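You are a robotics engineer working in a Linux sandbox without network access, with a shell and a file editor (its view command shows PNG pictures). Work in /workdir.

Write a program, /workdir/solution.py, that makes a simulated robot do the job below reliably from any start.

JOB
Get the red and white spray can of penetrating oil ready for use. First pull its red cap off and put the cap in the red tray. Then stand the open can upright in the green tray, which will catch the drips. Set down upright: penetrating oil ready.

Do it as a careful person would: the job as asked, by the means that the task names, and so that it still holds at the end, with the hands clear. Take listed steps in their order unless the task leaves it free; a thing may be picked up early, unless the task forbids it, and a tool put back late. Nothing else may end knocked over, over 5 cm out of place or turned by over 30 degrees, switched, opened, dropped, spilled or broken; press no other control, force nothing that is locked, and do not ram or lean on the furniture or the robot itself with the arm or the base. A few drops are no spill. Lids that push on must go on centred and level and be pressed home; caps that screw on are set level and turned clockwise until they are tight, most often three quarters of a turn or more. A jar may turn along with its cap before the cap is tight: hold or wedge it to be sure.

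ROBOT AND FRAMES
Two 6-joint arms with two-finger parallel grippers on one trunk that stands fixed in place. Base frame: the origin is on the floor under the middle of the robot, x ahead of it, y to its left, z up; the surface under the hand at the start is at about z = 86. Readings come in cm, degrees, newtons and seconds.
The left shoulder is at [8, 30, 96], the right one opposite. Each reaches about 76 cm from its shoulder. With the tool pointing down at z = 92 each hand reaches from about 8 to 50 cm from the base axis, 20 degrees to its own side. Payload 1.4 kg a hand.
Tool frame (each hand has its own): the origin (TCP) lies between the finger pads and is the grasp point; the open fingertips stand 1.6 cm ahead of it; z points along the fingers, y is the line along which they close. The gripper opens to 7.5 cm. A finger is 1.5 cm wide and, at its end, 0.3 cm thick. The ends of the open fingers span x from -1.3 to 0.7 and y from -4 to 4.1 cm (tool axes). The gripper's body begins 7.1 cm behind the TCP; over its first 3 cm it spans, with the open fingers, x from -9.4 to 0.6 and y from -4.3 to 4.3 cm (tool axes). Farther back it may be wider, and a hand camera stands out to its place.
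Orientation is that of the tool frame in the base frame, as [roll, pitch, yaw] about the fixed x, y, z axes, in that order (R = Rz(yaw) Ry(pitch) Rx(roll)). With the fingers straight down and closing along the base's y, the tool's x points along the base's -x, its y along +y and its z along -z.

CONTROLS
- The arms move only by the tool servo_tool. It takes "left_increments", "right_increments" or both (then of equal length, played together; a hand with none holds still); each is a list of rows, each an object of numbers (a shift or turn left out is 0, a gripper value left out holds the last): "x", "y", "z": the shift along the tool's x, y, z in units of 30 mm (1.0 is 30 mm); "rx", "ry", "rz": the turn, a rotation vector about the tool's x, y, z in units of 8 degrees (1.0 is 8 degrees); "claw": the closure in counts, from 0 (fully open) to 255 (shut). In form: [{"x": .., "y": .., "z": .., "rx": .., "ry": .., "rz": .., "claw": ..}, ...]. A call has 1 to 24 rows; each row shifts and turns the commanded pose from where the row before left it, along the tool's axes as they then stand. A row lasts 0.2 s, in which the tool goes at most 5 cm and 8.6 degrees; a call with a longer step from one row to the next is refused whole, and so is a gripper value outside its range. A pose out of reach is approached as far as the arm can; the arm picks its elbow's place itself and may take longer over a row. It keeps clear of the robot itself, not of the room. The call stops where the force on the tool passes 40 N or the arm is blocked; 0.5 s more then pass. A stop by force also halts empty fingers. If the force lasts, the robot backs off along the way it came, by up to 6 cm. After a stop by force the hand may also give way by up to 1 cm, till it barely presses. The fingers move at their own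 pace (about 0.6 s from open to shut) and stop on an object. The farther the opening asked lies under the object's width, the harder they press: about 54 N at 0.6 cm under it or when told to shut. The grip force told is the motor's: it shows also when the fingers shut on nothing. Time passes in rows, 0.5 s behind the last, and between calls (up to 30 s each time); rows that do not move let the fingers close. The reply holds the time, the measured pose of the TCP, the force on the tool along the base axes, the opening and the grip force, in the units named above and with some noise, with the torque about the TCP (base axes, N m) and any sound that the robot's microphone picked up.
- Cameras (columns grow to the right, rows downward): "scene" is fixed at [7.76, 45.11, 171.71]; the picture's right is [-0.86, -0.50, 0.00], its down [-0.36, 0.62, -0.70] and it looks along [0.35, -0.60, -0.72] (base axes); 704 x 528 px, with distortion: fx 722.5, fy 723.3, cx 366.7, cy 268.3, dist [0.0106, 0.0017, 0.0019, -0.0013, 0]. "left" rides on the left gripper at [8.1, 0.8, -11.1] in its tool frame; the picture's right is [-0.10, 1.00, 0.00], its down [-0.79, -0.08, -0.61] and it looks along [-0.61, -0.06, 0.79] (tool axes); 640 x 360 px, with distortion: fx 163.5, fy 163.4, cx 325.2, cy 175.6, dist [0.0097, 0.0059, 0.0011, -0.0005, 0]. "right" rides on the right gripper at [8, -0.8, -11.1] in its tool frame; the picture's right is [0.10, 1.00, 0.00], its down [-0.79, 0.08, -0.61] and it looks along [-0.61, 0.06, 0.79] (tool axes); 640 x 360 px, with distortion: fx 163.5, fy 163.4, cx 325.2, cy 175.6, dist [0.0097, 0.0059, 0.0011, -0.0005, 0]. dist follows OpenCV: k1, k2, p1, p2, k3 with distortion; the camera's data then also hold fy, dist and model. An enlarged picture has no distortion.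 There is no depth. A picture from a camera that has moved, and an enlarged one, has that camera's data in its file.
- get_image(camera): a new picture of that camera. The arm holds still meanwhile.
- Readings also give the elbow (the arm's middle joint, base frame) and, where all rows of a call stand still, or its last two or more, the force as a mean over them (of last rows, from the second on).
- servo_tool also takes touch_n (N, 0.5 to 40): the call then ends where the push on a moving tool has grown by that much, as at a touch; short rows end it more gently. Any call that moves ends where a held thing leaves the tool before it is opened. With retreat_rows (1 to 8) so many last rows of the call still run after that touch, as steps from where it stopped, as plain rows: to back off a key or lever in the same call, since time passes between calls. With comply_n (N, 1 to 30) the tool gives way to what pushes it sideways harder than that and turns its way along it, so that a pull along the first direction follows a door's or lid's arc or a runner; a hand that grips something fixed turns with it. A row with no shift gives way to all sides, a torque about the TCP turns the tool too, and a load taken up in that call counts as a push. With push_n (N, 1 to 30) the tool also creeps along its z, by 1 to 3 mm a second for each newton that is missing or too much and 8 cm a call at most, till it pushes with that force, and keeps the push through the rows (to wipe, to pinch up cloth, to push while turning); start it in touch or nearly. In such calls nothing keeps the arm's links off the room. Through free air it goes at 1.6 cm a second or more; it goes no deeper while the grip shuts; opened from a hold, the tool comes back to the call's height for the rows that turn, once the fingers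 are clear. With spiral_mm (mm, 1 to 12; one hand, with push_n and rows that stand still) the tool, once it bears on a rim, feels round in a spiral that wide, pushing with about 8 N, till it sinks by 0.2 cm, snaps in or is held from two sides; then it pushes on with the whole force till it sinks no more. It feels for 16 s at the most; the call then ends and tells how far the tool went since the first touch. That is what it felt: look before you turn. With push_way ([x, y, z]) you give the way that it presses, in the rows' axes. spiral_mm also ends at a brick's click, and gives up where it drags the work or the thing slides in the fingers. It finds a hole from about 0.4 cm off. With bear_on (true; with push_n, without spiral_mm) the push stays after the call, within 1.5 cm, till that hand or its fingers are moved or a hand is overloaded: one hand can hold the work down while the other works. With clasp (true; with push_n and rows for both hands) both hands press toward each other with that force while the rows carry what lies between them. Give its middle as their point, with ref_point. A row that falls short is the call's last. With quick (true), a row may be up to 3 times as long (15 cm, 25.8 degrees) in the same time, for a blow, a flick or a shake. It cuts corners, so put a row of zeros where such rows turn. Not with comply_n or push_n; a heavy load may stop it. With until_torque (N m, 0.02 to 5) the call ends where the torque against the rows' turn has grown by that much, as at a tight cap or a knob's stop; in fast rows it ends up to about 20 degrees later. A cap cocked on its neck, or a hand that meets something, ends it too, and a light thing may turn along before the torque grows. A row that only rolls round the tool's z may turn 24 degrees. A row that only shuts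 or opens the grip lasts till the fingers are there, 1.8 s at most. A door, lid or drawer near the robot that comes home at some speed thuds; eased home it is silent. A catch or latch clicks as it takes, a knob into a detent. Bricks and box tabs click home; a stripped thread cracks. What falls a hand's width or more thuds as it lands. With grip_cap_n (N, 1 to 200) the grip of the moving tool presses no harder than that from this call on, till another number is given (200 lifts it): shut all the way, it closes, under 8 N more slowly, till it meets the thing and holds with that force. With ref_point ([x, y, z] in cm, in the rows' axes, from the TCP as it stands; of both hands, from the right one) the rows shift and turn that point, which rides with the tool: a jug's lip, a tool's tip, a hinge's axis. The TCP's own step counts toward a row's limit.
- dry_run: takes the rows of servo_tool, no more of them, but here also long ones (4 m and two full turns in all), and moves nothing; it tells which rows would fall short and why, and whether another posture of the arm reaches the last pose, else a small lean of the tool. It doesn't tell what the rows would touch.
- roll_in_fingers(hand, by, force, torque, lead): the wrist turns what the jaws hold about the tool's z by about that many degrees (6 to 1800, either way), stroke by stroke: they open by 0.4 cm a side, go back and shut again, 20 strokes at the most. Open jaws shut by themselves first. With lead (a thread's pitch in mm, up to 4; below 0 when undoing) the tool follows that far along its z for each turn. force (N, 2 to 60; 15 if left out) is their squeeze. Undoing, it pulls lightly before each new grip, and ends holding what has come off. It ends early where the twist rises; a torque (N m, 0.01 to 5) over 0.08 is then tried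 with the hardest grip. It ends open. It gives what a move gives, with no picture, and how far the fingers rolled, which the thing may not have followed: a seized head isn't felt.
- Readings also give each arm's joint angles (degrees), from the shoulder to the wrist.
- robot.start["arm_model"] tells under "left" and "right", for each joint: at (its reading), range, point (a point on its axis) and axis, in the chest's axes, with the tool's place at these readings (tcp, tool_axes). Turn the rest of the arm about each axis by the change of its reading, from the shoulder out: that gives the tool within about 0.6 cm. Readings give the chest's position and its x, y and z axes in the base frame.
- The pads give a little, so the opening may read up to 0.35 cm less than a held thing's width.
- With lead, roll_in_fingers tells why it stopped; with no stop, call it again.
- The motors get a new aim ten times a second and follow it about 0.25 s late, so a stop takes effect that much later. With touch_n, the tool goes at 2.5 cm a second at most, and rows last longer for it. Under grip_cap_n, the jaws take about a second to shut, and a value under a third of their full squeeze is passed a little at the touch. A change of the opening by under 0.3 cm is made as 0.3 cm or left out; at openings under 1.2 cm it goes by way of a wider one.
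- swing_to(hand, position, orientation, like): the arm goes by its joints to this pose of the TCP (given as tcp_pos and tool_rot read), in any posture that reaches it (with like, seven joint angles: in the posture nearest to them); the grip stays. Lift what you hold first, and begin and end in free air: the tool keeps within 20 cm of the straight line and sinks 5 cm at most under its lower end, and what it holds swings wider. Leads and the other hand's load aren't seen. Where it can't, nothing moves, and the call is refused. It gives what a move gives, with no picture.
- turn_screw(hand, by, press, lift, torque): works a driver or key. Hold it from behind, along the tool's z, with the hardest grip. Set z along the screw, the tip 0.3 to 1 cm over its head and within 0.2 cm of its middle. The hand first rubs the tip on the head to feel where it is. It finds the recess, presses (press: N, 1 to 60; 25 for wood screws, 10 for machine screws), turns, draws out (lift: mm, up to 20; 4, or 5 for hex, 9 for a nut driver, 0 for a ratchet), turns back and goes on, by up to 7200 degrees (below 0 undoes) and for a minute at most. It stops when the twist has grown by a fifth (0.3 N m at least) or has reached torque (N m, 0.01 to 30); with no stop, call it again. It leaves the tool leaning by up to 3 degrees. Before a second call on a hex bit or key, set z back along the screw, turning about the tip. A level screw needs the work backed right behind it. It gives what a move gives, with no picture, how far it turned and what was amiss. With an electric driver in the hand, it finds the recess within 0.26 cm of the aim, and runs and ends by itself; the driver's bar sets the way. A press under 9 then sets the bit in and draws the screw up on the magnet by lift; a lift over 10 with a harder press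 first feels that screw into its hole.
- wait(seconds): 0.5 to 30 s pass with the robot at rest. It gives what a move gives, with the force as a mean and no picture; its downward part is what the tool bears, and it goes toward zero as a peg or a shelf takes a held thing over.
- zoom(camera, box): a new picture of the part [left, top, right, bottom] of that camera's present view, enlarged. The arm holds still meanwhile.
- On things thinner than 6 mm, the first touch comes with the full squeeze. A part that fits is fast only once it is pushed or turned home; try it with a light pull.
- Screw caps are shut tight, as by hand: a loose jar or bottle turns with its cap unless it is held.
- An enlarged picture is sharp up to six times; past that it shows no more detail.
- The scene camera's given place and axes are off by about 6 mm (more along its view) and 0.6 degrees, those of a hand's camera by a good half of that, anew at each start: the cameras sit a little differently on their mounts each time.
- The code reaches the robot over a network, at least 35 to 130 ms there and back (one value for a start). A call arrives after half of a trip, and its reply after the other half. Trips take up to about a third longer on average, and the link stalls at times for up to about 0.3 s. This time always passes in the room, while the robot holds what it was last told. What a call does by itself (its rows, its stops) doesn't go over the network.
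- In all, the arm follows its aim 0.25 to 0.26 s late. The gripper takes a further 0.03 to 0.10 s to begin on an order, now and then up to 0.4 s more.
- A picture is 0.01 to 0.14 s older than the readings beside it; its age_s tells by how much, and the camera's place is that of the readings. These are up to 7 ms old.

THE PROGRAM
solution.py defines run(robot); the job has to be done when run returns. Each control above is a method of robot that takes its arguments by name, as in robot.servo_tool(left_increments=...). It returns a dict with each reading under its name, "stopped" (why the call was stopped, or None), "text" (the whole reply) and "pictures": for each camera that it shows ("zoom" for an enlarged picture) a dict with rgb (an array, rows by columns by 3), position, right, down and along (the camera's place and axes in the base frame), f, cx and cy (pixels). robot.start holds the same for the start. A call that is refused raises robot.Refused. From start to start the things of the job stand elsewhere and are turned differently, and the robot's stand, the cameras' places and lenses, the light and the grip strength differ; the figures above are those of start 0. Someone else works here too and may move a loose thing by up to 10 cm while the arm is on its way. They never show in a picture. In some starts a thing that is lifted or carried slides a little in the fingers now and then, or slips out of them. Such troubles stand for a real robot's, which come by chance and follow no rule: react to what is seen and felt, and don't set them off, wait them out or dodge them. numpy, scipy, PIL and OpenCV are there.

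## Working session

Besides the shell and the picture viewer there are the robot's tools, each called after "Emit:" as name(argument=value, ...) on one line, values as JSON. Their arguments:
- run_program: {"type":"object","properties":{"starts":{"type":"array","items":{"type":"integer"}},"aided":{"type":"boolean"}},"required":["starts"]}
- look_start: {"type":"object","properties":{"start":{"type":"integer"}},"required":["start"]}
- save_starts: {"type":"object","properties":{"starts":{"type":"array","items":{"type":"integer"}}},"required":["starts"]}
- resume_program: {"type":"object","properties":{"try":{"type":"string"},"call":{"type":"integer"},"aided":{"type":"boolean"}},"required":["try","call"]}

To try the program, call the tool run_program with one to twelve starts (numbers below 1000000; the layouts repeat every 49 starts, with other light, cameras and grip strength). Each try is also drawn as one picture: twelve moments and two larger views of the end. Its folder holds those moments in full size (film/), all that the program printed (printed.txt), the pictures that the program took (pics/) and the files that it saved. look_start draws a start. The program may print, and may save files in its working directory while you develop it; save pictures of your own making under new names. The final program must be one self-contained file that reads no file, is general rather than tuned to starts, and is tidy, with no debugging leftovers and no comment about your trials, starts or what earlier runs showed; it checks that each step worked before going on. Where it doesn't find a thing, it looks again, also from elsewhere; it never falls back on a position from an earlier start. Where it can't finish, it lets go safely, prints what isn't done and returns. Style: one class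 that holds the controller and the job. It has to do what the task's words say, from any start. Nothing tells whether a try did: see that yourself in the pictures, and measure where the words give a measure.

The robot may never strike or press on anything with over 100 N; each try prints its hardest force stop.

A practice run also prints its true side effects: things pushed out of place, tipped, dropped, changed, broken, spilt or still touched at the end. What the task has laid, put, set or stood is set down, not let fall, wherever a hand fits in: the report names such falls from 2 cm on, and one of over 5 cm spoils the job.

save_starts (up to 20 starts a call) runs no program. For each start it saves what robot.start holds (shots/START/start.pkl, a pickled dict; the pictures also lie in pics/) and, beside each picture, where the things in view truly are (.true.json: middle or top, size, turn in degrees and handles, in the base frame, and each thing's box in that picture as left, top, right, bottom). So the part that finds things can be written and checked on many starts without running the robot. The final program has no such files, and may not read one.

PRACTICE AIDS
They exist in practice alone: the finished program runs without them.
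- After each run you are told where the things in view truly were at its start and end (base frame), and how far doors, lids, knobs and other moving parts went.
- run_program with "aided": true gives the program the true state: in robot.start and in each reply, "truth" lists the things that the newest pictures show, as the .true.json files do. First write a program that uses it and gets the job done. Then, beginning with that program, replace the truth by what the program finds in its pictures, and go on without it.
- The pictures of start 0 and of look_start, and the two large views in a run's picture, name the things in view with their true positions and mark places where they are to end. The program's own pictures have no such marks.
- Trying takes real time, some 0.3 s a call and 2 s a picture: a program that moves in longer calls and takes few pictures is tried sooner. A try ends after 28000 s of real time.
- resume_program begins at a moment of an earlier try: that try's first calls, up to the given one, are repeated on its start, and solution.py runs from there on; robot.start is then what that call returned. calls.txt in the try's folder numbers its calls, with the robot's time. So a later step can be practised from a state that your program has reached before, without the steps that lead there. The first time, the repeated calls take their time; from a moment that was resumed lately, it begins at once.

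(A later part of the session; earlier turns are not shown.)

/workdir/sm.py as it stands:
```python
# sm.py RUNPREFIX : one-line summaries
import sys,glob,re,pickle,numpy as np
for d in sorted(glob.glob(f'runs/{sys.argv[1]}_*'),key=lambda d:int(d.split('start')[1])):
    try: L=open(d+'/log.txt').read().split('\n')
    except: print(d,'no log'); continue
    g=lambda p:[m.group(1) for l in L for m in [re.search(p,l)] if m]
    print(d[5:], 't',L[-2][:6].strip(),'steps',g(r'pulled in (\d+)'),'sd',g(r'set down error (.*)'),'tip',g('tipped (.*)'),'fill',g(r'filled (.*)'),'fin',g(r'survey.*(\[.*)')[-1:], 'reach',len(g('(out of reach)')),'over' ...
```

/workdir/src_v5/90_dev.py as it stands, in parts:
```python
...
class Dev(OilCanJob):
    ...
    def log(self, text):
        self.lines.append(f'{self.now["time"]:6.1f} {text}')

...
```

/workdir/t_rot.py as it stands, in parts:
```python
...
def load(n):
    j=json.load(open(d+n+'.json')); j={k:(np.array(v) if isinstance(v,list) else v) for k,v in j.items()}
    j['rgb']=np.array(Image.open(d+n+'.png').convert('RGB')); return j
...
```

Emit:
run_program(starts=[20370,20509,0,27], aided=true)

```text
start 20370: the program ran to its end; ended at 414 s after 263 calls; force stops 0; side effects: reject tray tipped; lube tipped; picture: runs/043_start20370/film.png
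truly, at the start (base frame, cm): penetrating oil can middle [42.0, -2.4, 94.1], turned 102.0 degrees; reject tray top [35.4, 20.8, 86.4], turned -94.0 degrees; good tray top [46.8, -22.1, 86.4], turned 10.0 degrees; red reject tray middle [35.4, 20.8, 87.5], turned -94.0 degrees; green pass tray middle [46.8, -22.1, 87.5], turned 10.0 degrees; spring clip middle [63.2, 44.8, 86.6], turned 88.0 degrees; spring clip middle [65.0, 45.0, 86.6], turned -92.0 degrees; scorched ring middle [61.0, 11.0, 86.3], turned -90.0 degrees; spring clip middle [66.8, 44.8, 86.6], turned -87.0 degrees; yellow clip tray middle [65.0, 47.0, 87.5], turned -90.0 degrees; spring clip middle [63.2, 49.5, 86.6], turned -89.0 degrees; spring clip middle [68.6, 45.1, 86.6], turned 86.0 degrees; spring clip middle [65.0, 49.7, 86.6], turned -85.0 degrees; scorched ring middle [66.0, 9.8, 86.3], turned -90.0 degrees; spring clip middle [66.8, 49.2, 86.6], turned 91.0 degrees; air silencer middle [77.0, 33.0, 91.0], turned -90.0 degrees
truly, at the end (base frame, cm): penetrating oil can middle [65.9, 30.3, 89.3], turned -152.0 degrees; good tray top [46.8, -22.1, 86.4], turned 10.0 degrees; green pass tray middle [46.8, -22.1, 87.5], turned 10.0 degrees; lid middle [53.8, 11.2, 88.3], turned 161.0 degrees; pliers middle [60.3, -33.2, 86.8], turned -80.0 degrees; spring clip middle [63.2, 44.8, 86.6], turned 88.0 degrees; insulating tape middle [62.0, -46.0, 86.9], turned -90.0 degrees; scorched ring middle [61.0, 11.0, 86.3], turned -90.0 degrees; hex key middle [61.0, -10.0, 86.2], turned -82.0 degrees; spring clip middle [65.0, 45.0, 86.6], turned -92.0 degrees; spring clip middle [63.2, 49.5, 86.6], turned -89.0 degrees
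truly, parts that move: hand valve lever turns from -20 (shut) to 20 (open) degrees: -20 at the start, -20 to -20 on the way, -20 at the end; blue release sleeve slides from 0 (shut) to 5 (open) mm: -0 at the start, -0 to -0 on the way, -0 at the end; clip feeder switch turns from -22 (shut) to 22 (open) degrees: -22 at the start, -22 to -22 on the way, -22 at the end
Setback: the cap does not get into the red tray.
Setback: the can or a tray is not in sight.
Setback: the can or a tray is not in sight.
Setback: the can or a tray is not in sight.
Setback: the can or a tray is not in sight.
Setback: the can or a tray is not in sight.
Setback: the can or a tray is not in sight.
Setback: the can or a tray is not in sight.
Setback: the can or a tray is not in sight.
Setback: the can or a tray is not in sight.
Setback: the can or a tray is not in sight.
Not done: the cap is not in the red tray; the can does not stand in the green tray.

start 20509: the program ran to its end; ended at 193 s after 164 calls; force stops 0; side effects: none; picture: runs/043_start20509/film.png
truly, at the start (base frame, cm): penetrating oil can middle [47.7, 2.5, 94.1], turned 64.0 degrees; reject tray top [51.7, 15.1, 86.4], turned -10.0 degrees; good tray top [43.3, -16.6, 86.4], turned -92.0 degrees; green pass tray middle [43.3, -16.6, 87.5], turned -92.0 degrees; red reject tray middle [51.7, 15.1, 87.5], turned -10.0 degrees; scorched ring middle [66.0, 16.0, 86.3], turned -90.0 degrees; lid middle [47.7, 2.5, 101.3], turned 64.0 degrees; socket screw middle [63.5, 7.9, 86.5], turned -102.0 degrees; scorched ring middle [71.0, 14.8, 86.3], turned -90.0 degrees; hex key middle [66.0, -5.0, 86.2], turned -82.0 degrees; steel setting disc middle [75.0, -30.0, 86.5], turned -90.0 degrees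; yellow clip tray middle [70.0, 52.0, 87.5], turned -90.0 degrees; socket screw middle [68.7, 5.4, 86.5], turned -66.0 degrees; socket screw middle [72.2, 9.8, 86.5], turned -21.0 degrees; spanner middle [72.0, -9.0, 86.4], turned -94.0 degrees; spring clip middle [73.6, 50.1, 86.6], turned 86.0 degrees
truly, at the end (base frame, cm): penetrating oil can middle [43.8, -16.3, 94.5], turned 112.0 degrees; reject tray top [51.9, 14.9, 86.4], turned -10.0 degrees; good tray top [43.7, -16.3, 86.4], turned -92.0 degrees; green pass tray middle [43.7, -16.3, 87.5], turned -92.0 degrees; lid middle [52.3, 14.4, 88.7], turned 167.0 degrees; red reject tray middle [51.9, 14.9, 87.5], turned -10.0 degrees; pliers middle [65.3, -28.2, 86.8], turned -80.0 degrees
truly, parts that move: parts scale tare button slides from 0 (shut) to 2 (open) mm: -0 at the start, -0 to -0 on the way, -0 at the end; blue release sleeve slides from 0 (shut) to 5 (open) mm: -0 at the start, -0 to -0 on the way, -0 at the end
Setback: the can came down on something.
Penetrating oil ready.

start 0: the program ran to its end; ended at 143 s after 119 calls; force stops 0; side effects: none; picture: runs/043_start0/film.png
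truly, at the start (base frame, cm): penetrating oil can middle [48.4, -11.3, 94.1], turned 100.0 degrees; reject tray top [46.0, 9.6, 86.4], turned 173.0 degrees; good tray top [49.9, -26.7, 86.4], turned 72.0 degrees; green pass tray middle [49.9, -26.7, 87.5], turned 72.0 degrees; red reject tray middle [46.0, 9.6, 87.5], turned 173.0 degrees; lid middle [48.4, -11.3, 101.3], turned 100.0 degrees; pliers middle [70.3, -38.2, 86.8], turned -80.0 degrees; hex key middle [71.0, -15.0, 86.2], turned -82.0 degrees; yellow clip tray middle [75.0, 42.0, 87.5], turned -90.0 degrees; insulating tape middle [72.0, -51.0, 86.9], turned -90.0 degrees; spanner middle [77.0, -19.0, 86.4], turned -94.0 degrees; scorched ring middle [71.0, 6.0, 86.3], turned -90.0 degrees; socket screw middle [68.5, -2.1, 86.5], turned -102.0 degrees; steel setting disc middle [80.0, -40.0, 86.5], turned -90.0 degrees; socket screw middle [73.7, -4.6, 86.5], turned -66.0 degrees; scorched ring middle [76.0, 4.8, 86.3], turned -90.0 degrees
truly, at the end (base frame, cm): penetrating oil can middle [50.8, -26.9, 94.5], turned 85.0 degrees; reject tray top [46.3, 8.9, 86.4], turned 173.0 degrees; good tray top [50.2, -26.6, 86.4], turned 72.0 degrees; green pass tray middle [50.2, -26.6, 87.5], turned 72.0 degrees; lid middle [46.7, 9.1, 88.7], turned 139.0 degrees; red reject tray middle [46.3, 8.9, 87.5], turned 173.0 degrees
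Penetrating oil ready.

start 27: the program ran to its end; ended at 139 s after 116 calls; force stops 0; side effects: none; picture: runs/043_start27/film.png
truly, at the start (base frame, cm): penetrating oil can middle [47.7, 2.5, 94.1], turned 64.0 degrees; reject tray top [51.7, 15.1, 86.4], turned -10.0 degrees; good tray top [43.3, -16.6, 86.4], turned -92.0 degrees; green pass tray middle [43.3, -16.6, 87.5], turned -92.0 degrees; red reject tray middle [51.7, 15.1, 87.5], turned -10.0 degrees; scorched ring middle [66.0, 16.0, 86.3], turned -90.0 degrees; lid middle [47.7, 2.5, 101.3], turned 64.0 degrees; socket screw middle [63.5, 7.9, 86.5], turned -102.0 degrees; scorched ring middle [71.0, 14.8, 86.3], turned -90.0 degrees; hex key middle [66.0, -5.0, 86.2], turned -82.0 degrees; steel setting disc middle [75.0, -30.0, 86.5], turned -90.0 degrees; yellow clip tray middle [70.0, 52.0, 87.5], turned -90.0 degrees; socket screw middle [68.7, 5.4, 86.5], turned -66.0 degrees; socket screw middle [72.2, 9.8, 86.5], turned -21.0 degrees; spanner middle [72.0, -9.0, 86.4], turned -94.0 degrees; spring clip middle [73.6, 50.1, 86.6], turned 86.0 degrees
truly, at the end (base frame, cm): penetrating oil can middle [43.9, -16.0, 94.5], turned 84.0 degrees; reject tray top [51.9, 14.8, 86.4], turned -10.0 degrees; good tray top [43.5, -16.1, 86.4], turned -92.0 degrees; green pass tray middle [43.5, -16.1, 87.5], turned -92.0 degrees; lid middle [52.2, 14.5, 88.7], turned 135.0 degrees; red reject tray middle [51.9, 14.8, 87.5], turned -10.0 degrees; pliers middle [65.3, -28.2, 86.8], turned -80.0 degrees
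truly, parts that move: parts scale tare button slides from 0 (shut) to 2 (open) mm: -0 at the start, -0 to -0 on the way, -0 at the end
Penetrating oil ready.
```

```bash
cd /workdir && python sm.py 043; grep -n 'aside\|SETBACK\|crowd\|put left\|plan\|centre\|set down\|travel over' runs/043_start20370/log.txt | head -80
```

```text
043_start0 t 142.5 steps ['2'] sd ['[ 0.3   0.37 -0.16]', '[ 0.57 -0.68 -0.28]', '[0.69 0.13 0.01]'] tip ['0.47 0.00 0.00 0.00 0.00'] fill ['0.27', '0.27'] fin ['[ 0.65 -0.31  0.  ]'] reach 0 over 0 
043_start27 t 139.0 steps ['3'] sd ['[0.44 0.49 1.07]', '[ 0.49 -0.44 -0.17]', '[1.   0.28 0.57]'] tip ['0.88 0.00 0.00 0.00 0.00'] fill ['0.46', '0.46'] fin ['[ 0.21 -0.14  0.  ]'] reach 1 over 0 
043_start20370 t 414.5 steps ['3'] sd ['[0.13 0.41 0.97]'] tip [] fill [] fin ['[-5.32 19.47 -0.  ]'] reach 38 over 10 ['again', 'again', 'again', 'again', 'again', 'the cap does not get into the red tray', 'the can or a tray is not in sight', 'the can or a tray is not in sight', 'the can or a tray is not in sight', 'the can or a tray is not in sight', 'the can or a tray is not in sight', 'the can or a tray is not in sight', 'the can or a tray is not in sight', 'the can or a tray is not in sight', 'the can or a tray is not in sight', 'the can or a tray is not in sight']
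043_start20509 t 193.3 steps ['3'] sd ['[0.28 0.34 1.65]', '[0.24 0.51 1.23]', '[ 0.41 -0.39  0.  ]', '[0.91 0.37 0.21]'] tip ['0.80 0.00 0.00 0.00 0.00'] fill ['0.41', '0.41'] fin ['[-0.14  0.12 -0.  ]'] reach 0 over 0 ['the can came down on something']
13:  23.2 aside ['left']
21:  33.7 aside ['left']
43:  50.3 aside ['left']
47:  50.3 plan 9.0 8.3 pick 65.0 score 0.75 spot [48.   8.5 86. ] stay 0.0 right 101.0 left -79.0 left pitch 35.0
71:  68.8 set down error [0.13 0.41 0.97]
76:  75.3 aside ['left']
119: 108.0 crowd 5.1
132: 125.2 put left 0.14 at -25.0 lean -6 pitch 29
133: 125.2 travel over
140: 131.6 SETBACK again
141: 131.6 travel over
147: 138.0 put left -1.73 at -35.0 lean -6 pitch 29
148: 138.0 travel over
157: 145.5 SETBACK again
158: 145.5 travel over
166: 153.0 put left -3.73 at -50.0 lean -6 pitch 29
167: 153.0 travel over
178: 161.3 SETBACK again
179: 161.3 travel over
187: 167.7 put left -3.88 at -30.0 lean -6 pitch 29
188: 167.7 travel over
199: 176.2 SETBACK again
200: 176.2 travel over
209: 183.9 put left -3.91 at -55.0 lean -6 pitch 29
210: 183.9 travel over
221: 191.9 SETBACK again
222: 191.9 travel over
229: 199.2 SETBACK the cap does not get into the red tray
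250: 237.4 aside ['left']
264: 248.2 SETBACK the can or a tray is not in sight
267: 256.0 aside ['left']
281: 266.4 SETBACK the can or a tray is not in sight
284: 274.3 aside ['left']
298: 284.9 SETBACK the can or a tray is not in sight
301: 292.6 aside ['left']
315: 303.4 SETBACK the can or a tray is not in sight
318: 311.2 aside ['left']
332: 322.0 SETBACK the can or a tray is not in sight
335: 329.9 aside ['left']
349: 340.6 SETBACK the can or a tray is not in sight
352: 348.4 aside ['left']
366: 359.0 SETBACK the can or a tray is not in sight
369: 367.0 aside ['left']
383: 377.5 SETBACK the can or a tray is not in sight
386: 385.1 aside ['left']
400: 395.6 SETBACK the can or a tray is not in sight
403: 403.8 aside ['left']
417: 414.5 SETBACK the can or a tray is not in sight
```

View /workdir/runs/043_start20370/film.png

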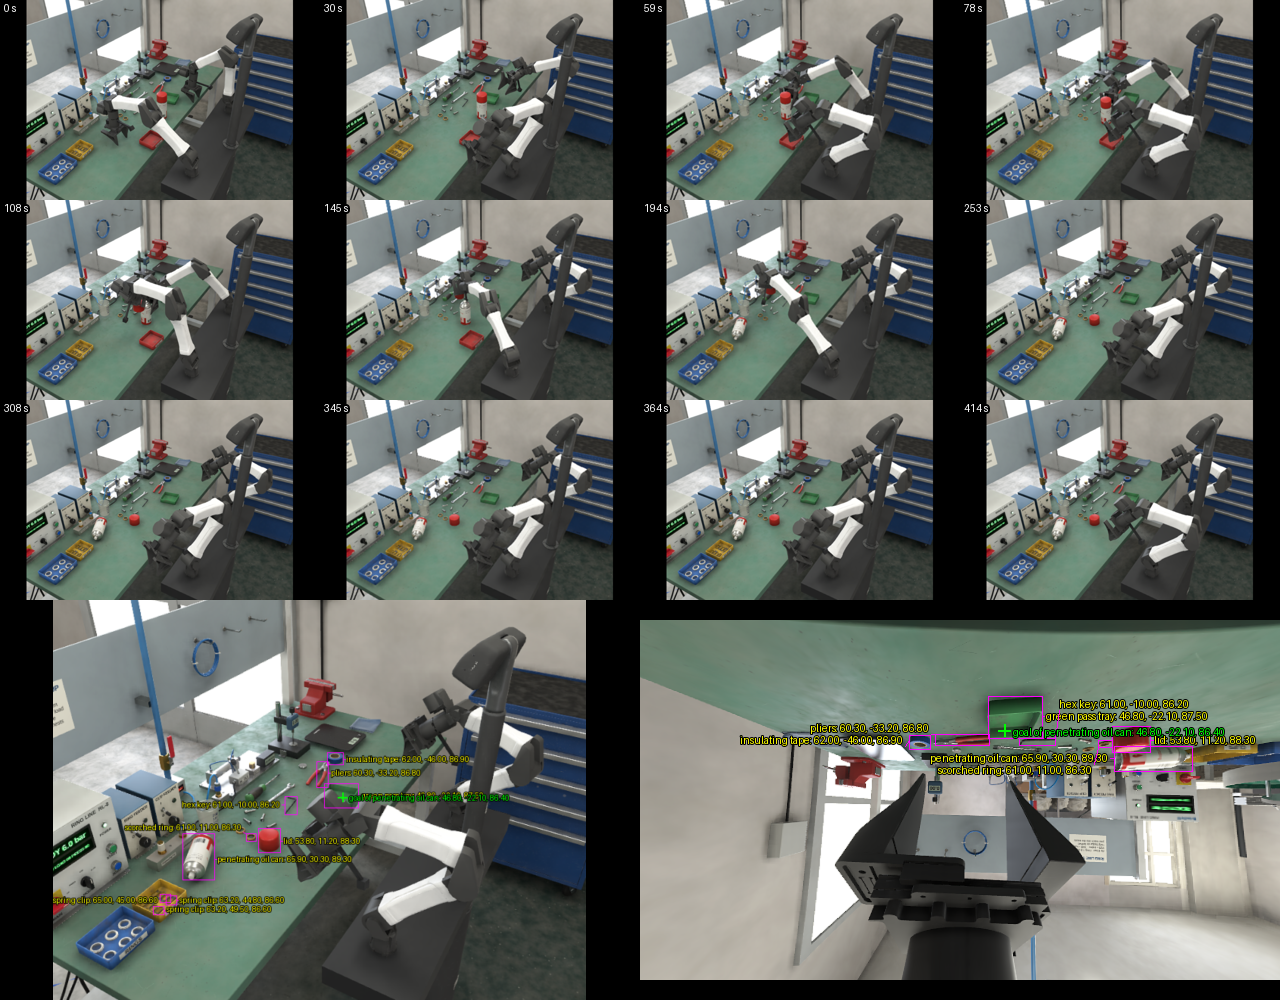

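```bash
cd /workdir && sed -n '8,50p;72,82p;108,165p' runs/043_start20370/log.txt | cut -c1-230
```

```text
  14.3 c8 r [ 35.84 -30.09 112.52] h0 p15 r-0 e[-0.16 -0.09  0.52] F[0. 1. 2.] gap 7.5 g0  
  14.3 mount right [-0.15 -0.09  0.07]
  16.8 c10 r [ 26.25 -31.99 103.77] h-0 p45 r0 e[ 0.25  0.01 -0.23] F[-1. -2.  0.] gap 7.5 g0  
  19.9 c11 l [ 15.99  49.81 103.81] h59 p46 r0 e[-0.01 -0.19 -0.19] F[ 0. -1. -2.] gap 7.5 g0  
  23.2 c13 l [ 25.93  32.39 103.87] h1 p46 r0 e[-0.07  0.39 -0.13] F[-2.  2. -4.] gap 7.5 g0  
  23.2 aside ['left']
  23.2   #2 scene can [42.41 -1.34 86.  ] up [-0. -0.] seen 0.83 score 0.84 err [ 0.41  1.06 -0.  ]
  23.2   #2 scene red [ 51.3  -20.32  86.  ] up [0. 0.] seen 0.34 score 0.63 err [ 15.9  -41.12  -0.  ]
  23.2   #2 scene green [ 47.73 -20.81  86.  ] up [-0. -0.] seen 0.44 score 0.68 err [ 0.93  1.29 -0.  ]
  23.2 survey capped True stowed False stood False [-5.32 19.47 -0.  ]
  27.2 c14 r [ 35.16 -16.44  99.76] h64 p19 r0 e[-0.28 -0.15 -0.04] F[-1. -1.  0.] gap 7.5 g0  
  30.4 c15 l [ 16.3   49.71 103.87] h59 p45 r-1 e[ 0.3  -0.29 -0.13] F[ 1. -2. -2.] gap 7.5 g0  
  33.7 c17 l [ 25.91  32.47 103.72] h1 p46 r0 e[-0.09  0.47 -0.28] F[-1.  1. -2.] gap 7.5 g0  
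  33.7 aside ['left']
  33.7   #3 scene red [ 51.14 -20.34  86.  ] up [0. 0.] seen 0.36 score 0.63 err [ 15.74 -41.14  -0.  ]
  33.7   #3 scene green [ 47.72 -20.79  86.  ] up [-0. -0.] seen 0.45 score 0.71 err [ 0.92  1.31 -0.  ]
  33.7   #4 right can [42.56 -2.18 84.7 ] up [0.3 3.5] seen 0.85 score 1.0 err [ 0.56  0.22 -1.3 ]
  36.6 c19 r [39.35 -8.2  96.13] h66 p17 r-1 e[-0.09  0.09 -0.08] F[-3. -1.  0.] gap 7.5 g0  
  36.6   #5 right can [42.86 -2.78 84.72] up [0.4 4. ] seen 0.74 score None err [ 0.86 -0.38 -1.28]
  36.6 stage 7 error [-0.35 -0.62  0.12]
  38.0 c21 r [41.4  -6.11 94.4 ] h65 p13 r-2 e[0.38 0.11 0.6 ] F[-1. -0.  1.] gap 7.5 g0  
  38.0   #6 right can [42.95 -2.86 84.72] up [0.4 4. ] seen 0.55 score None err [ 0.95 -0.46 -1.28]
  38.0 stage 4 error [-0.26  0.2  -0.61]
  39.3 c23 r [41.67 -4.76 92.87] h65 p13 r-1 e[-0.19 -0.05 -0.31] F[-2. -1.  3.] gap 7.5 g0  
  39.3   #7 right can [42.93 -2.89 84.78] up [-0.   4.1] seen 0.37 score None err [ 0.93 -0.49 -1.22]
  39.3 stage 2.2 error [ 0.05 -0.11  0.36]
  40.5 c25 r [42.32 -3.54 93.4 ] h65 p12 r-2 e[-0.02  0.02  0.25] F[-1. -2.  2.] gap 7.5 g0  
  40.5   #8 right can [43.03 -2.93 84.83] up [-0.1  3.9] seen 0.33 score None err [ 1.03 -0.53 -1.17]
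  40.5 stage 0.9 error [-0.02 -0.12 -0.21]
  41.8 c27 r [42.72 -2.8  92.77] h65 p13 r-2 e[-0.08  0.01 -0.37] F[-3. -2.  2.] gap 7.5 g0  
  41.8   #9 right can [43.04 -2.9  84.85] up [-0.2  3.9] seen 0.22 score None err [ 1.04 -0.5  -1.15]
  41.8 stage 0 error [ 0.02 -0.08  0.39]
  43.9 c29 r [42.8  -2.78 92.8 ] h65 p13 r-2 F[-1. -3. -0.] gap 6.54 g52  
  47.0 c30 l [ 16.23  49.75 103.91] h59 p45 r-1 e[ 0.23 -0.25 -0.09] F[ 1. -1. -1.] gap 7.5 g0  
  50.3 c32 l [ 25.8   32.49 103.87] h1 p46 r0 e[-0.2   0.49 -0.13] F[-2.  0. -2.] gap 7.5 g0  
  50.3 aside ['left']
  50.3   #10 scene red [ 51.02 -19.79  86.  ] up [-0.  0.] seen 0.32 score 0.64 err [ 15.62 -40.59   0.  ]
  50.3   #10 scene green [ 47.57 -21.38  86.  ] up [0. 0.] seen 0.09 score 0.08 err [ 0.77  0.72 -0.  ]
  50.3   #10 scene can [42.25 -1.24 86.  ] up [-0. -0.] seen 0.74 score 0.79 err [ 0.45  1.06 -0.  ]
  50.3 plan 9.0 8.3 pick 65.0 score 0.75 spot [48.   8.5 86. ] stay 0.0 right 101.0 left -79.0 left pitch 35.0
  50.3 carry 11.3 low 0.00 clutter 0.18
  50.3 leg slack 38 38
  51.9 c33 r [41.83 -3.28 94.41] h65 p17 r2 e[-0.97 -0.51 -3.09] L[0.89 0.47 3.06] F[-0.  0. -7.] gap 6.54 g53  
  68.8   #14 right open can [48.82  7.53 85.74] up [-2.9  1.7] seen 0.58 score None err [ 1.32  0.23 -0.36] tilt 3
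  68.8 grip right: red 1.00 moved [ 0.28  0.03 -0.08]
  72.0 c50 l [ 16.34  49.67 103.89] h59 p45 r-1 e[ 0.34 -0.33 -0.11] F[ 1. -1. -2.] gap 7.5 g0  
  75.3 c52 l [ 25.96  32.36 103.87] h1 p45 r1 e[-0.04  0.36 -0.13] F[-1. -0. -1.] gap 7.5 g0  
  75.3 aside ['left']
  75.3   #15 scene red [57.5  -9.16 86.  ] up [ 0. -0.] seen 0.38 score 0.7 err [ 22.1  -29.96  -0.  ]
  75.3   #15 scene green [ 47.63 -21.28  86.  ] up [ 0. -0.] seen 0.82 score 0.99 err [ 0.83  0.82 -0.  ]
  75.3   #15 scene can [46.94  9.49 86.97] up [-0. -0.] seen 0.74 score 1.0 err [-0.56  2.19  0.87] tilt 3
  76.7 c53 r [48.74  6.82 93.74] h102 p12 r-2 e[0.03 0.04 0.95] L[-0.03 -0.02 -1.05] F[-1. -2.  3.] gap 6.54 g52  
  77.8 c54 r [48.72  6.9  93.68] h102 p12 r-3 e[0.01 0.12 0.94] L[-0.04 -0.14 -1.99] F[-0. -2.  5.] gap 6.54 g53  
  79.0 c55 r [48.76  6.89 93.63] h102 p12 r-3 e[0.05 0.11 0.95] L[-0.09 -0.25 -2.94] F[-5. -2.  6.] gap 6.54 g53  
  99.5 pulled in 3 steps
 101.1 c75 l [ 46.88   7.46 109.08] h-79 p32 r1 e[-0.15  0.03  0.95] L[-0.11  0.18  0.1 ] F[-4. -1. -3.] gap 6.46 g31  
 102.2 c76 l [ 46.98   7.48 108.72] h-79 p33 r1 e[-0.05  0.05  0.59] L[-0.06  0.13 -0.49] F[-1.  1.  2.] gap 6.46 g31  
 104.0 c77 l [ 47.02   7.51 108.56] h-79 p33 r1 L[-0.1   0.1  -0.33] F[-2. -0.  0.] gap 6.48 g17  
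 105.8 c78 r [48.91  6.8  93.69] h103 p12 r-2 L[-0.08  0.1  -0.16] F[-4. -0. -1.] gap 6.54 g52  
 105.8   #23 left cap [ 47.1    7.04 105.47] up [-0.9  3.5] seen 0.85 score None err [-0.1  -0.26  0.47] tilt 3
 105.8 grip left: red 0.96 moved [ 0.09 -0.07 -0.08]
 108.0 c80 l [ 45.17  18.1  107.35] h-79 p33 r-0 e[ 0.24 -0.13 -0.78] L[-0.34  0.22  0.46] F[3. 0. 1.] gap 6.48 g17  
 108.0   #24 scene red [59.73 -3.35 86.  ] up [-0.  0.] seen 0.24 score 0.45 err [ 24.33 -24.15   0.  ]
 108.0   #24 scene green [ 47.63 -21.28  86.  ] up [0. 0.] seen 0.00 score 0.0 err [0.83 0.82 0.  ]
 108.0   #24 scene open can [47.61  9.05 86.88] up [ 0. -0.] seen 0.50 score 0.65 err [0.01 1.75 0.88] tilt 1
 108.0 crowd 5.1
 109.7 c82 r [48.88  7.1  93.71] h103 p13 r-2 e[-0.1  -0.07  1.22] L[ 0.02  0.17 -1.38] F[-5. -3.  2.] gap 6.54 g52  
 111.1 c83 r [49.05  7.28 93.69] h103 p13 r-2 e[0.07 0.11 1.18] L[-0.06  0.06 -2.56] F[-6. -4.  3.] gap 6.54 g52  
 112.5 c84 r [49.12  7.24 93.79] h103 p13 r-2 L[-0.07  0.04 -0.1 ] F[-1. -1.  0.] gap 6.54 g52  
 113.8 c85 r [49.11  7.26 93.79] h103 p13 r-2 F[-3. -1.  0.] gap 7.5 g0  
 115.2 c86 r [49.01  6.93 94.59] h103 p13 r-0 e[-0.21  0.16 -1.4 ] F[-1. -1. -2.] gap 7.5 g0  
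 116.4 c87 r [49.3   6.84 96.12] h103 p13 r-2 e[0.08 0.07 0.13] F[ 0. -0. -2.] gap 7.5 g0  
 117.9 c88 r [49.92  3.83 97.12] h103 p13 r-2 e[ 0.02 -0.02  0.13] F[-1.  1. -2.] gap 7.5 g0  
 119.3 c89 r [ 51.05  -1.08 101.25] h103 p21 r-2 e[-0.31  1.4   0.96] F[-7. -1. -1.] gap 7.5 g0  ['right hand out of reach, approached as far as the arm can: row 3 (row 3: joint 4 at its end (1 is at the shoulder); short by 1.5 cm
 120.3 c90 r [ 50.95  -1.69 100.29] h103 p23 r-1 e[-0.41  0.79  0.  ] F[ 1.  1. -0.] gap 7.5 g0  ['right hand out of reach, approached as far as the arm can: row 2 (row 2: joint 4 at its end (1 is at the shoulder); short by 0.9 cm
 125.2 c91 r [ 26.03 -32.05 103.67] h-0 p45 r-0 e[ 0.03 -0.05 -0.33] F[ 1.  2. -2.] gap 7.5 g0  
 125.2   #25 scene red [62.02 -2.91 86.  ] up [ 0. -0.] seen 0.21 score 0.43 err [ 26.62 -23.71   0.  ]
 125.2   #25 scene green [ 47.63 -21.44  86.  ] up [-0. -0.] seen 0.00 score 0.0 err [0.83 0.66 0.  ]
 125.2 put left 0.14 at -25.0 lean -6 pitch 29
 125.2 travel over
 126.7 c93 l [ 44.62  18.16 110.09] h-78 p33 r1 e[-0.52  0.03  0.49] L[ 0.21  0.16 -0.06] F[-6. -2. -4.] gap 6.48 g17  
 129.6 c94 l [ 52.71  -6.73 109.68] h-25 p26 r0 e[0.4  0.05 0.08] L[-0.19  0.1  -0.14] F[-5.  5. -4.] gap 6.48 g17  
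 131.6 c95 l [52.46 -6.62 94.64] h-25 p26 r1 e[0.15 0.16 0.05] L[-0.34 -0.06 -0.19] F[-1.  1.  1.] gap 6.48 g17  
 131.6   #26 left cap [53.39 -6.99 91.62] up [-8.6  3.5] seen 1.00 score None err [ 0.59 -0.49  0.52] tilt 10
 131.6 grip left: red 1.00 moved [ 0.28 -0.   -0.09]
 131.6   #26 left red [ 68.01 -15.05  89.45] up [-0.8  0.5] seen 0.46 score 0.47 err 
 131.6 SETBACK again
 131.6 travel over
 133.9 c97 l [ 52.53  -6.78 109.67] h-25 p26 r1 e[ 0.07 -0.16  0.07] L[-0.41  0.1  -0.26] F[-3.  3. -3.] gap 6.48 g17  
 136.9 c98 l [ 44.66  17.94 109.39] h-78 p35 r-0 e[-0.51 -0.16 -0.21] L[ 0.1   0.26 -0.05] F[-5. -1. -2.] gap 6.48 g17  
 138.0 c99 l [ 45.18  18.29 107.41] h-79 p34 r-0 e[0.01 0.19 0.06] L[ 0.09  0.07 -0.11] F[-4. -2. -1.] gap 6.48 g17  
 138.0   #27 scene red [59.83 -3.28 86.  ] up [ 0. -0.] seen 0.24 score 0.44 err [ 24.43 -24.08   0.  ]
 138.0   #27 scene green [ 47.63 -21.28  86.  ] up [0. 0.] seen 0.00 score 0.0 err [0.83 0.82 0.  ]
 138.0 put left -1.73 at -35.0 lean -6 pitch 29
 138.0 travel over
 139.4 c101 l [ 45.19  18.28 109.37] h-79 p34 r0 e[ 0.01 -0.01 -0.23] L[0.08 0.08 0.12] F[-5. -1. -2.] gap 6.48 g17  
 142.0 c102 l [ 60.42  -4.64 109.78] h-42 p26 r1 e[-2.47  4.23  0.18] L[ 2.55 -4.15 -0.06] F[-6.  3. -2.] gap 6.48 g17  ['left hand out of reach, approached as far as the arm can: row 10 (row 10: the arm is stretched; short by 2.1
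 142.8 c103 l [ 60.39  -4.67 109.81] h-42 p26 r1 e[-2.5   4.2   0.21] L[ 2.39 -4.28 -0.31] F[-4.  3. -1.] gap 6.48 g17  ['left hand out of reach, approached as far as the arm can: row 1 (row 1: the arm is stretched; short by 2.4 c
 143.5 c104 l [ 60.43  -4.73 109.41] h-42 p26 r1 e[-2.46  4.14 -0.19] L[ 2.38 -4.19  0.06] F[-4.  2. -2.] gap 6.48 g17  ['left hand out of reach, approached as far as the arm can: row 1 (row 1: the arm is stretched; short by 2.4 c
 145.5 c105 l [62.73 -8.99 94.88] h-35 p27 r0 e[-0.16 -0.12  0.29] L[ 0.04  0.13 -0.02] F[-4.  3. -0.] gap 6.48 g17  
 145.5   #28 left cap [63.55 -9.56 91.84] up [-7.   4.3] seen 1.00 score None err [ 0.45 -0.66  0.74] tilt 8
 145.5 grip left: red 1.00 moved [ 0.33 -0.04 -0.1 ]
 145.5   #28 left red [ 76.79 -20.15  89.54] up [-1.6 -0.5] seen 0.50 score 0.42 err 
 145.5 SETBACK again
 145.5 travel over
 147.2 c107 l [ 62.61  -8.81 102.07] h-35 p27 r0 e[-0.12  0.18 -7.53] L[ 0.16 -0.05  7.51] F[-0.  1.  1.] gap 6.48 g17  ['left hand out of reach, approached as far as the arm can: row 4 (row 4: the arm is stretched; short by 3.5 c
 147.9 c108 l [ 62.6   -8.83 102.07] h-35 p27 r0 e[-0.13  0.16 -7.53] L[ 0.29 -0.21  7.68] F[-0.  1.  0.] gap 6.48 g17  ['left hand out of reach, approached as far as the arm can: row 1 (row 1: the arm is stretched; short by 1.6 c
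 148.7 c109 l [ 62.54  -8.76 101.61] h-35 p28 r0 e[-0.19  0.23 -7.99] L[ 0.36 -0.26  8.14] F[ 1. -1. -1.] gap 6.48 g17  ['left hand out of reach, approached as far as the arm can: row 1 (row 1: the arm is stretched; short by 1.8 c
 151.8 c110 l [ 44.7   17.83 110.58] h-78 p33 r-0 e[-0.47 -0.27  0.98] L[ 0.7   0.17 -0.37] F[-1. -2. -2.] gap 6.48 g18  ['heard: thud']
 153.0 c111 l [ 45.22  17.95 106.79] h-78 p34 r-1 e[ 0.05 -0.15 -0.56] L[0.65 0.32 0.19] F[4. 0. 2.] gap 6.48 g16  
 153.0   #29 scene red [ 76.37 -17.22  86.  ] up [0. 0.] seen 0.00 score 0.0 err 
 153.0   #29 scene green [ 47.63 -21.28  86.  ] up [0. 0.] seen 0.00 score 0.0 err [0.83 0.82 0.  ]
```

```bash
cd /workdir && cat lv.py mont.py | head -80; sed -n '222,250p' runs/043_start20370/log.txt | cut -c1-230
```

```text
import sys,pickle,cv2,numpy as np
from mont import mont
L=pickle.load(open(sys.argv[1]+'/log.pkl','rb'))
if len(sys.argv)==2: print([(i,e['cam'],e['tag']) for i,e in enumerate(L)]); sys.exit()
cols,w=int(sys.argv[2]),int(sys.argv[3]); ims=[]
for i in map(int,sys.argv[4:]):
    im=(255*(L[i]['pic']['rgb'][...,::-1]/255.)**.75).astype(np.uint8).copy()
    cv2.putText(im,f"{i} {L[i]['cam']} {L[i]['tag']}",(5,20),0,.7,(0,255,255),2); ims.append(im)
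mont(ims,'v/a.png',cols,w)
import sys,cv2,numpy as np
def mont(files,out,cols=4,w=480):
    ims=[cv2.imread(f) if isinstance(f,str) else f for f in files]
    h=int(w*ims[0].shape[0]/ims[0].shape[1])
    ims=[cv2.resize(i,(w,h),interpolation=cv2.INTER_AREA) for i in ims]
    while len(ims)%cols: ims.append(np.zeros_like(ims[0]))
    cv2.imwrite(out,np.vstack([np.hstack(ims[i:i+cols]) for i in range(0,len(ims),cols)]))
if __name__=='__main__':
    mont(sys.argv[4:],sys.argv[1],int(sys.argv[2]),int(sys.argv[3]))
 191.9 travel over
 193.0 c150 l [ 60.02   4.49 107.  ] h-67 p29 r0 e[-0.03 -0.02 -2.6 ] L[-1.47  5.11  4.2 ] F[-0.  1.  1.] gap 6.48 g17  ['left hand out of reach, approached as far as the arm can: row 1 (row 1: the arm is stretched; short by 0.7 c
 193.8 c151 l [ 60.02   4.48 107.01] h-67 p29 r0 e[-0.03 -0.03 -2.59] L[-1.44  5.14  4.14] F[-0.  0. -0.] gap 6.48 g17  ['left hand out of reach, approached as far as the arm can: row 1 (row 1: the arm is stretched; short by 1.2 c
 194.5 c152 l [ 60.02   4.49 107.03] h-67 p29 r0 e[-0.03 -0.02 -2.57] L[-1.44  5.14  4.11] F[-0.  1. -1.] gap 6.48 g17  ['left hand out of reach, approached as far as the arm can: row 1 (row 1: the arm is stretched; short by 1.0 c
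 196.9 c153 l [ 43.43  15.58 108.52] h-78 p34 r0 e[-1.74 -2.52 -1.08] L[0.27 7.63 2.6 ] F[ 4. -1.  1.] gap 6.48 g16  
 198.1 c154 l [ 44.11  18.55 109.99] h-78 p33 r1 e[-1.06  0.45  0.39] L[1.33 7.18 2.21] F[-6. -2. -5.] gap 6.48 g17  
 199.2 c155 l [ 45.5   18.21 107.66] h-78 p33 r0 e[0.33 0.11 0.31] L[1.   7.07 1.9 ] F[-0.  1.  1.] gap 6.48 g17  
 199.2 SETBACK the cap does not get into the red tray
 200.4 c156 l [ 45.47  18.22 107.61] h-79 p33 r0 e[-0.01 -0.01 -0.05] L[1.02 7.08 1.95] F[0. 1. 1.] gap 6.48 g17  
 201.9 c157 l [ 47.64  22.51 107.46] h-79 p33 r1 e[-0.84  0.28 -0.2 ] L[1.86 6.79 2.15] F[-5. -3. -2.] gap 6.48 g17  
 203.1 c158 l [ 48.42  22.45 107.6 ] h-78 p33 r1 e[-0.06  0.22 -0.06] L[1.93 6.57 2.21] F[-4. -2. -3.] gap 6.48 g16  
 207.3 c159 l [49.66 21.62 91.6 ] h-78 p32 r1 e[ 1.18 -0.61  0.46] L[0.75 7.18 1.75] F[1. 1. 2.] gap 6.48 g17  
 208.6 c160 l [48.31 21.77 89.79] h-79 p33 r-1 e[-0.17 -0.46 -0.61] L[0.93 7.64 2.36] F[1. 1. 1.] gap 6.48 g17  
 210.0 c161 l [48.56 22.   89.53] h-78 p32 r0 e[ 0.08 -0.23  0.94] L[0.85 7.87 1.42] F[4. 0. 4.] gap 6.46 g17  
 211.4 c162 l [48.55 21.91 89.41] h-78 p31 r1 e[ 0.07 -0.32  1.08] L[0.79 8.19 0.34] F[1. 1. 6.] gap 6.48 g16  
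 212.7 c163 l [48.58 21.78 89.22] h-78 p31 r1 e[ 0.1  -0.45  1.01] L[ 0.69  8.63 -0.67] F[-2.  1.  9.] gap 6.46 g17  
 214.1 c164 l [48.68 21.75 89.05] h-79 p31 r1 e[ 0.2  -0.48  1.03] L[ 0.5   9.11 -1.7 ] F[-4.  0. 11.] gap 6.48 g17  
 216.8 c165 l [51.31 15.51 89.43] h-67 p27 r8 L[-2.63  6.24 -0.38] F[2. 6. 8.] gap 6.46 g16  
 219.0 c166 l [54.63 10.57 90.45] h-53 p22 r15 F[-6.  6. 10.] gap 6.46 g16  
 220.2 c167 l [54.6  10.44 90.46] h-53 p22 r15 F[-5.  7. 11.] gap 7.46 g0  
 221.5 c168 l [53.91  9.82 90.7 ] h-55 p22 r13 e[-0.39 -1.02 -1.96] F[1. 2. 0.] gap 7.47 g0  
 222.9 c169 l [53.13 10.01 91.12] h-55 p24 r11 e[-1.17 -0.83 -1.54] F[-0.  0. -3.] gap 7.46 g0  
 224.3 c170 l [54.07 10.65 92.73] h-53 p22 r14 e[-0.23 -0.19  0.07] F[ 3. -2. -4.] gap 7.46 g0  
 225.8 c171 l [52.82 13.35 93.9 ] h-52 p21 r15 e[0.33 0.12 0.24] F[ 4. -2. -0.] gap 7.46 g0  
 227.4 c172 l [48.41 18.34 96.87] h-53 p25 r1 e[-0.16 -0.08 -0.09] F[-0. -1. -1.] gap 7.46 g0  
 230.6 c173 l [ 26.14  32.14 104.11] h-1 p45 r-0 e[0.14 0.14 0.11] F[ 0. -2. -1.] gap 7.46 g0  
 233.9 c174 l [ 15.69  49.74 103.86] h60 p46 r-0 e[-0.31 -0.26 -0.14] F[-0. -1. -2.] gap 7.46 g0  
 237.4 c176 l [ 25.87  32.42 103.95] h1 p45 r1 e[-0.13  0.42 -0.05] F[-1.  2. -0.] gap 7.46 g0  
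 237.4 aside ['left']
```

```bash
cd /workdir && python lv.py runs/043_start20370 3 640 2 10 15 24 29 31 && ls runs/042_start20370/pics | head -8 && python mont.py v/b.png 2 704 runs/042_start20370/pics/000_scene.png $(ls runs/042_start20370/pics/*_scene.png | sed -n 2p)
```

```text
000_left.json
000_left.png
000_right.json
000_right.png
000_scene.json
000_scene.png
006_zoom.json
006_zoom.png
```

View /workdir/v/a.png

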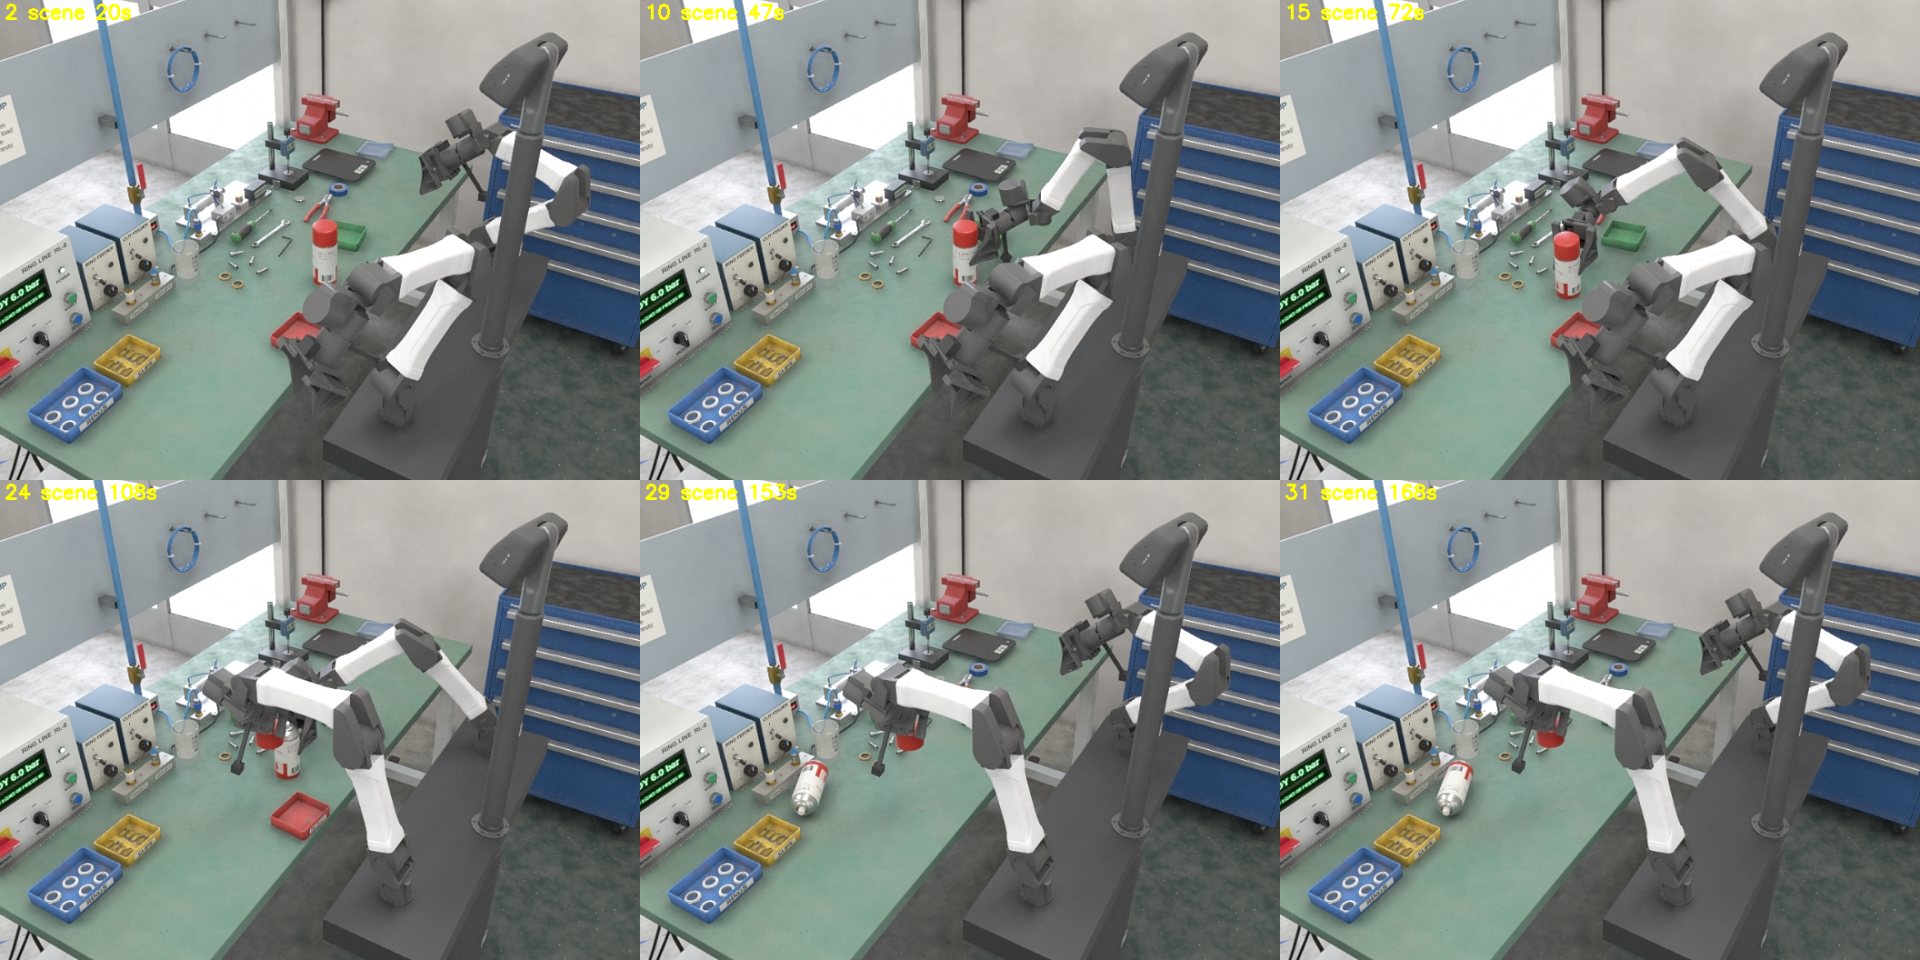

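View /workdir/v/b.png

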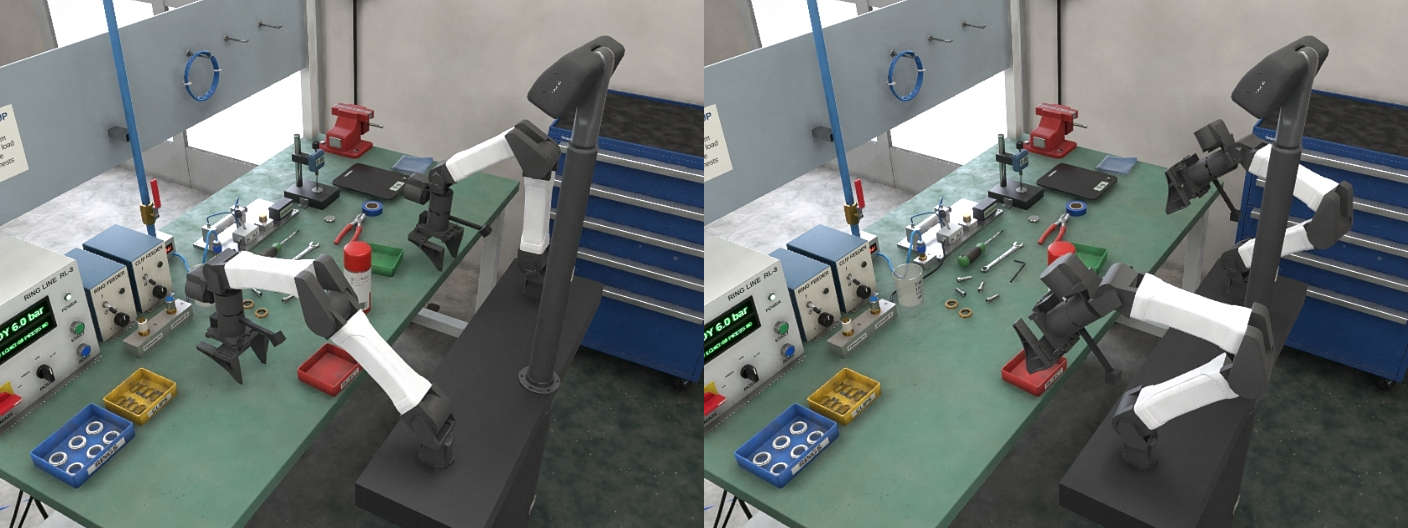

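```bash
cd /workdir && ls runs/*/log.pkl | wc -l && nproc && cat runs/*/log.txt | grep -o 'put left [-0-9.]*' | awk '{print $3}' | sort -n | uniq -c | head -24 | tr '\n' ';'; echo; cat runs/*/log.txt | grep -o 'put right [-0-9.]*' | awk '{print $3}' | sort -n | uniq -c | head -12 | tr '\n' ';'; echo; python - <<'EOF'
import pickle
L=pickle.load(open('runs/043_start20370/log.pkl','rb'))
print([ (t['name'],t['centre']) for t in L[2]['truth']][:6])
EOF
grep -n 'servo_tool' runs/043_start20370/calls.txt | sed -n '68,72p' | cut -c1-400; cat t_phantom.py | head -30
```

```text
117
2
      1 -3.91;      1 -3.88;      1 -3.73;      1 -1.73;      1 -1.13;      2 -0.73;      1 -0.60;      1 -0.59;      1 -0.34;      1 -0.27;      1 -0.22;      1 -0.21;      2 -0.10;      1 -0.04;      1 0.08;      1 0.14;      1 0.25;      2 0.27;      1 0.29;      3 0.30;      2 0.31;      7 0.33;      9 0.34;      8 0.35;
      1 -0.55;      1 -0.33;      1 -0.28;      1 -0.22;      1 -0.19;      1 -0.10;      2 -0.09;      1 -0.07;      1 0.06;      1 0.09;      1 0.12;      1 0.19;
94:94 129.6 s servo_tool
95:95 131.6 s servo_tool
97:97 133.9 s servo_tool
98:98 136.9 s servo_tool
99:99 138.0 s servo_tool
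from t_loc import *
import json
from PIL import Image
def pic(f):
    j=json.load(open(f[:-4]+'.json')); j['rgb']=np.array(Image.open(f).convert('RGB')); j['position']=np.array(j['position']); return j
def f(p):
    J=new(); v=J.make_view(pic(p),'scene',G['MIDDLE']); c=J.locate(v,'open can',G['MIDDLE'],45)
    return (p[5:],None if c is None else (c['place'].round().tolist(),round(c['score'],2),round(c['seen'],2)))
if __name__=='__main__':
    fs=['runs/031_start11525/pics/%s_scene.png'%n for n in('111','139','230')]
    fs+=[sorted(glob.glob(d+'/pics/*scene.png'))[-1] for d in sorted(glob.glob('runs/02[89]_*')+glob.glob('runs/031_*')) if '11525' not in d]
    r=Pool(2).map(f,fs)
    for x in r[:3]:print(x)
    print(sorted((round(x[1][1]+x[1][2],2),float(x[1][1]),float(x[1][2])) for x in r[3:])[:6])Traceback (most recent call last):
  File "<stdin>", line 3, in <module>
KeyError: 'centre'
```

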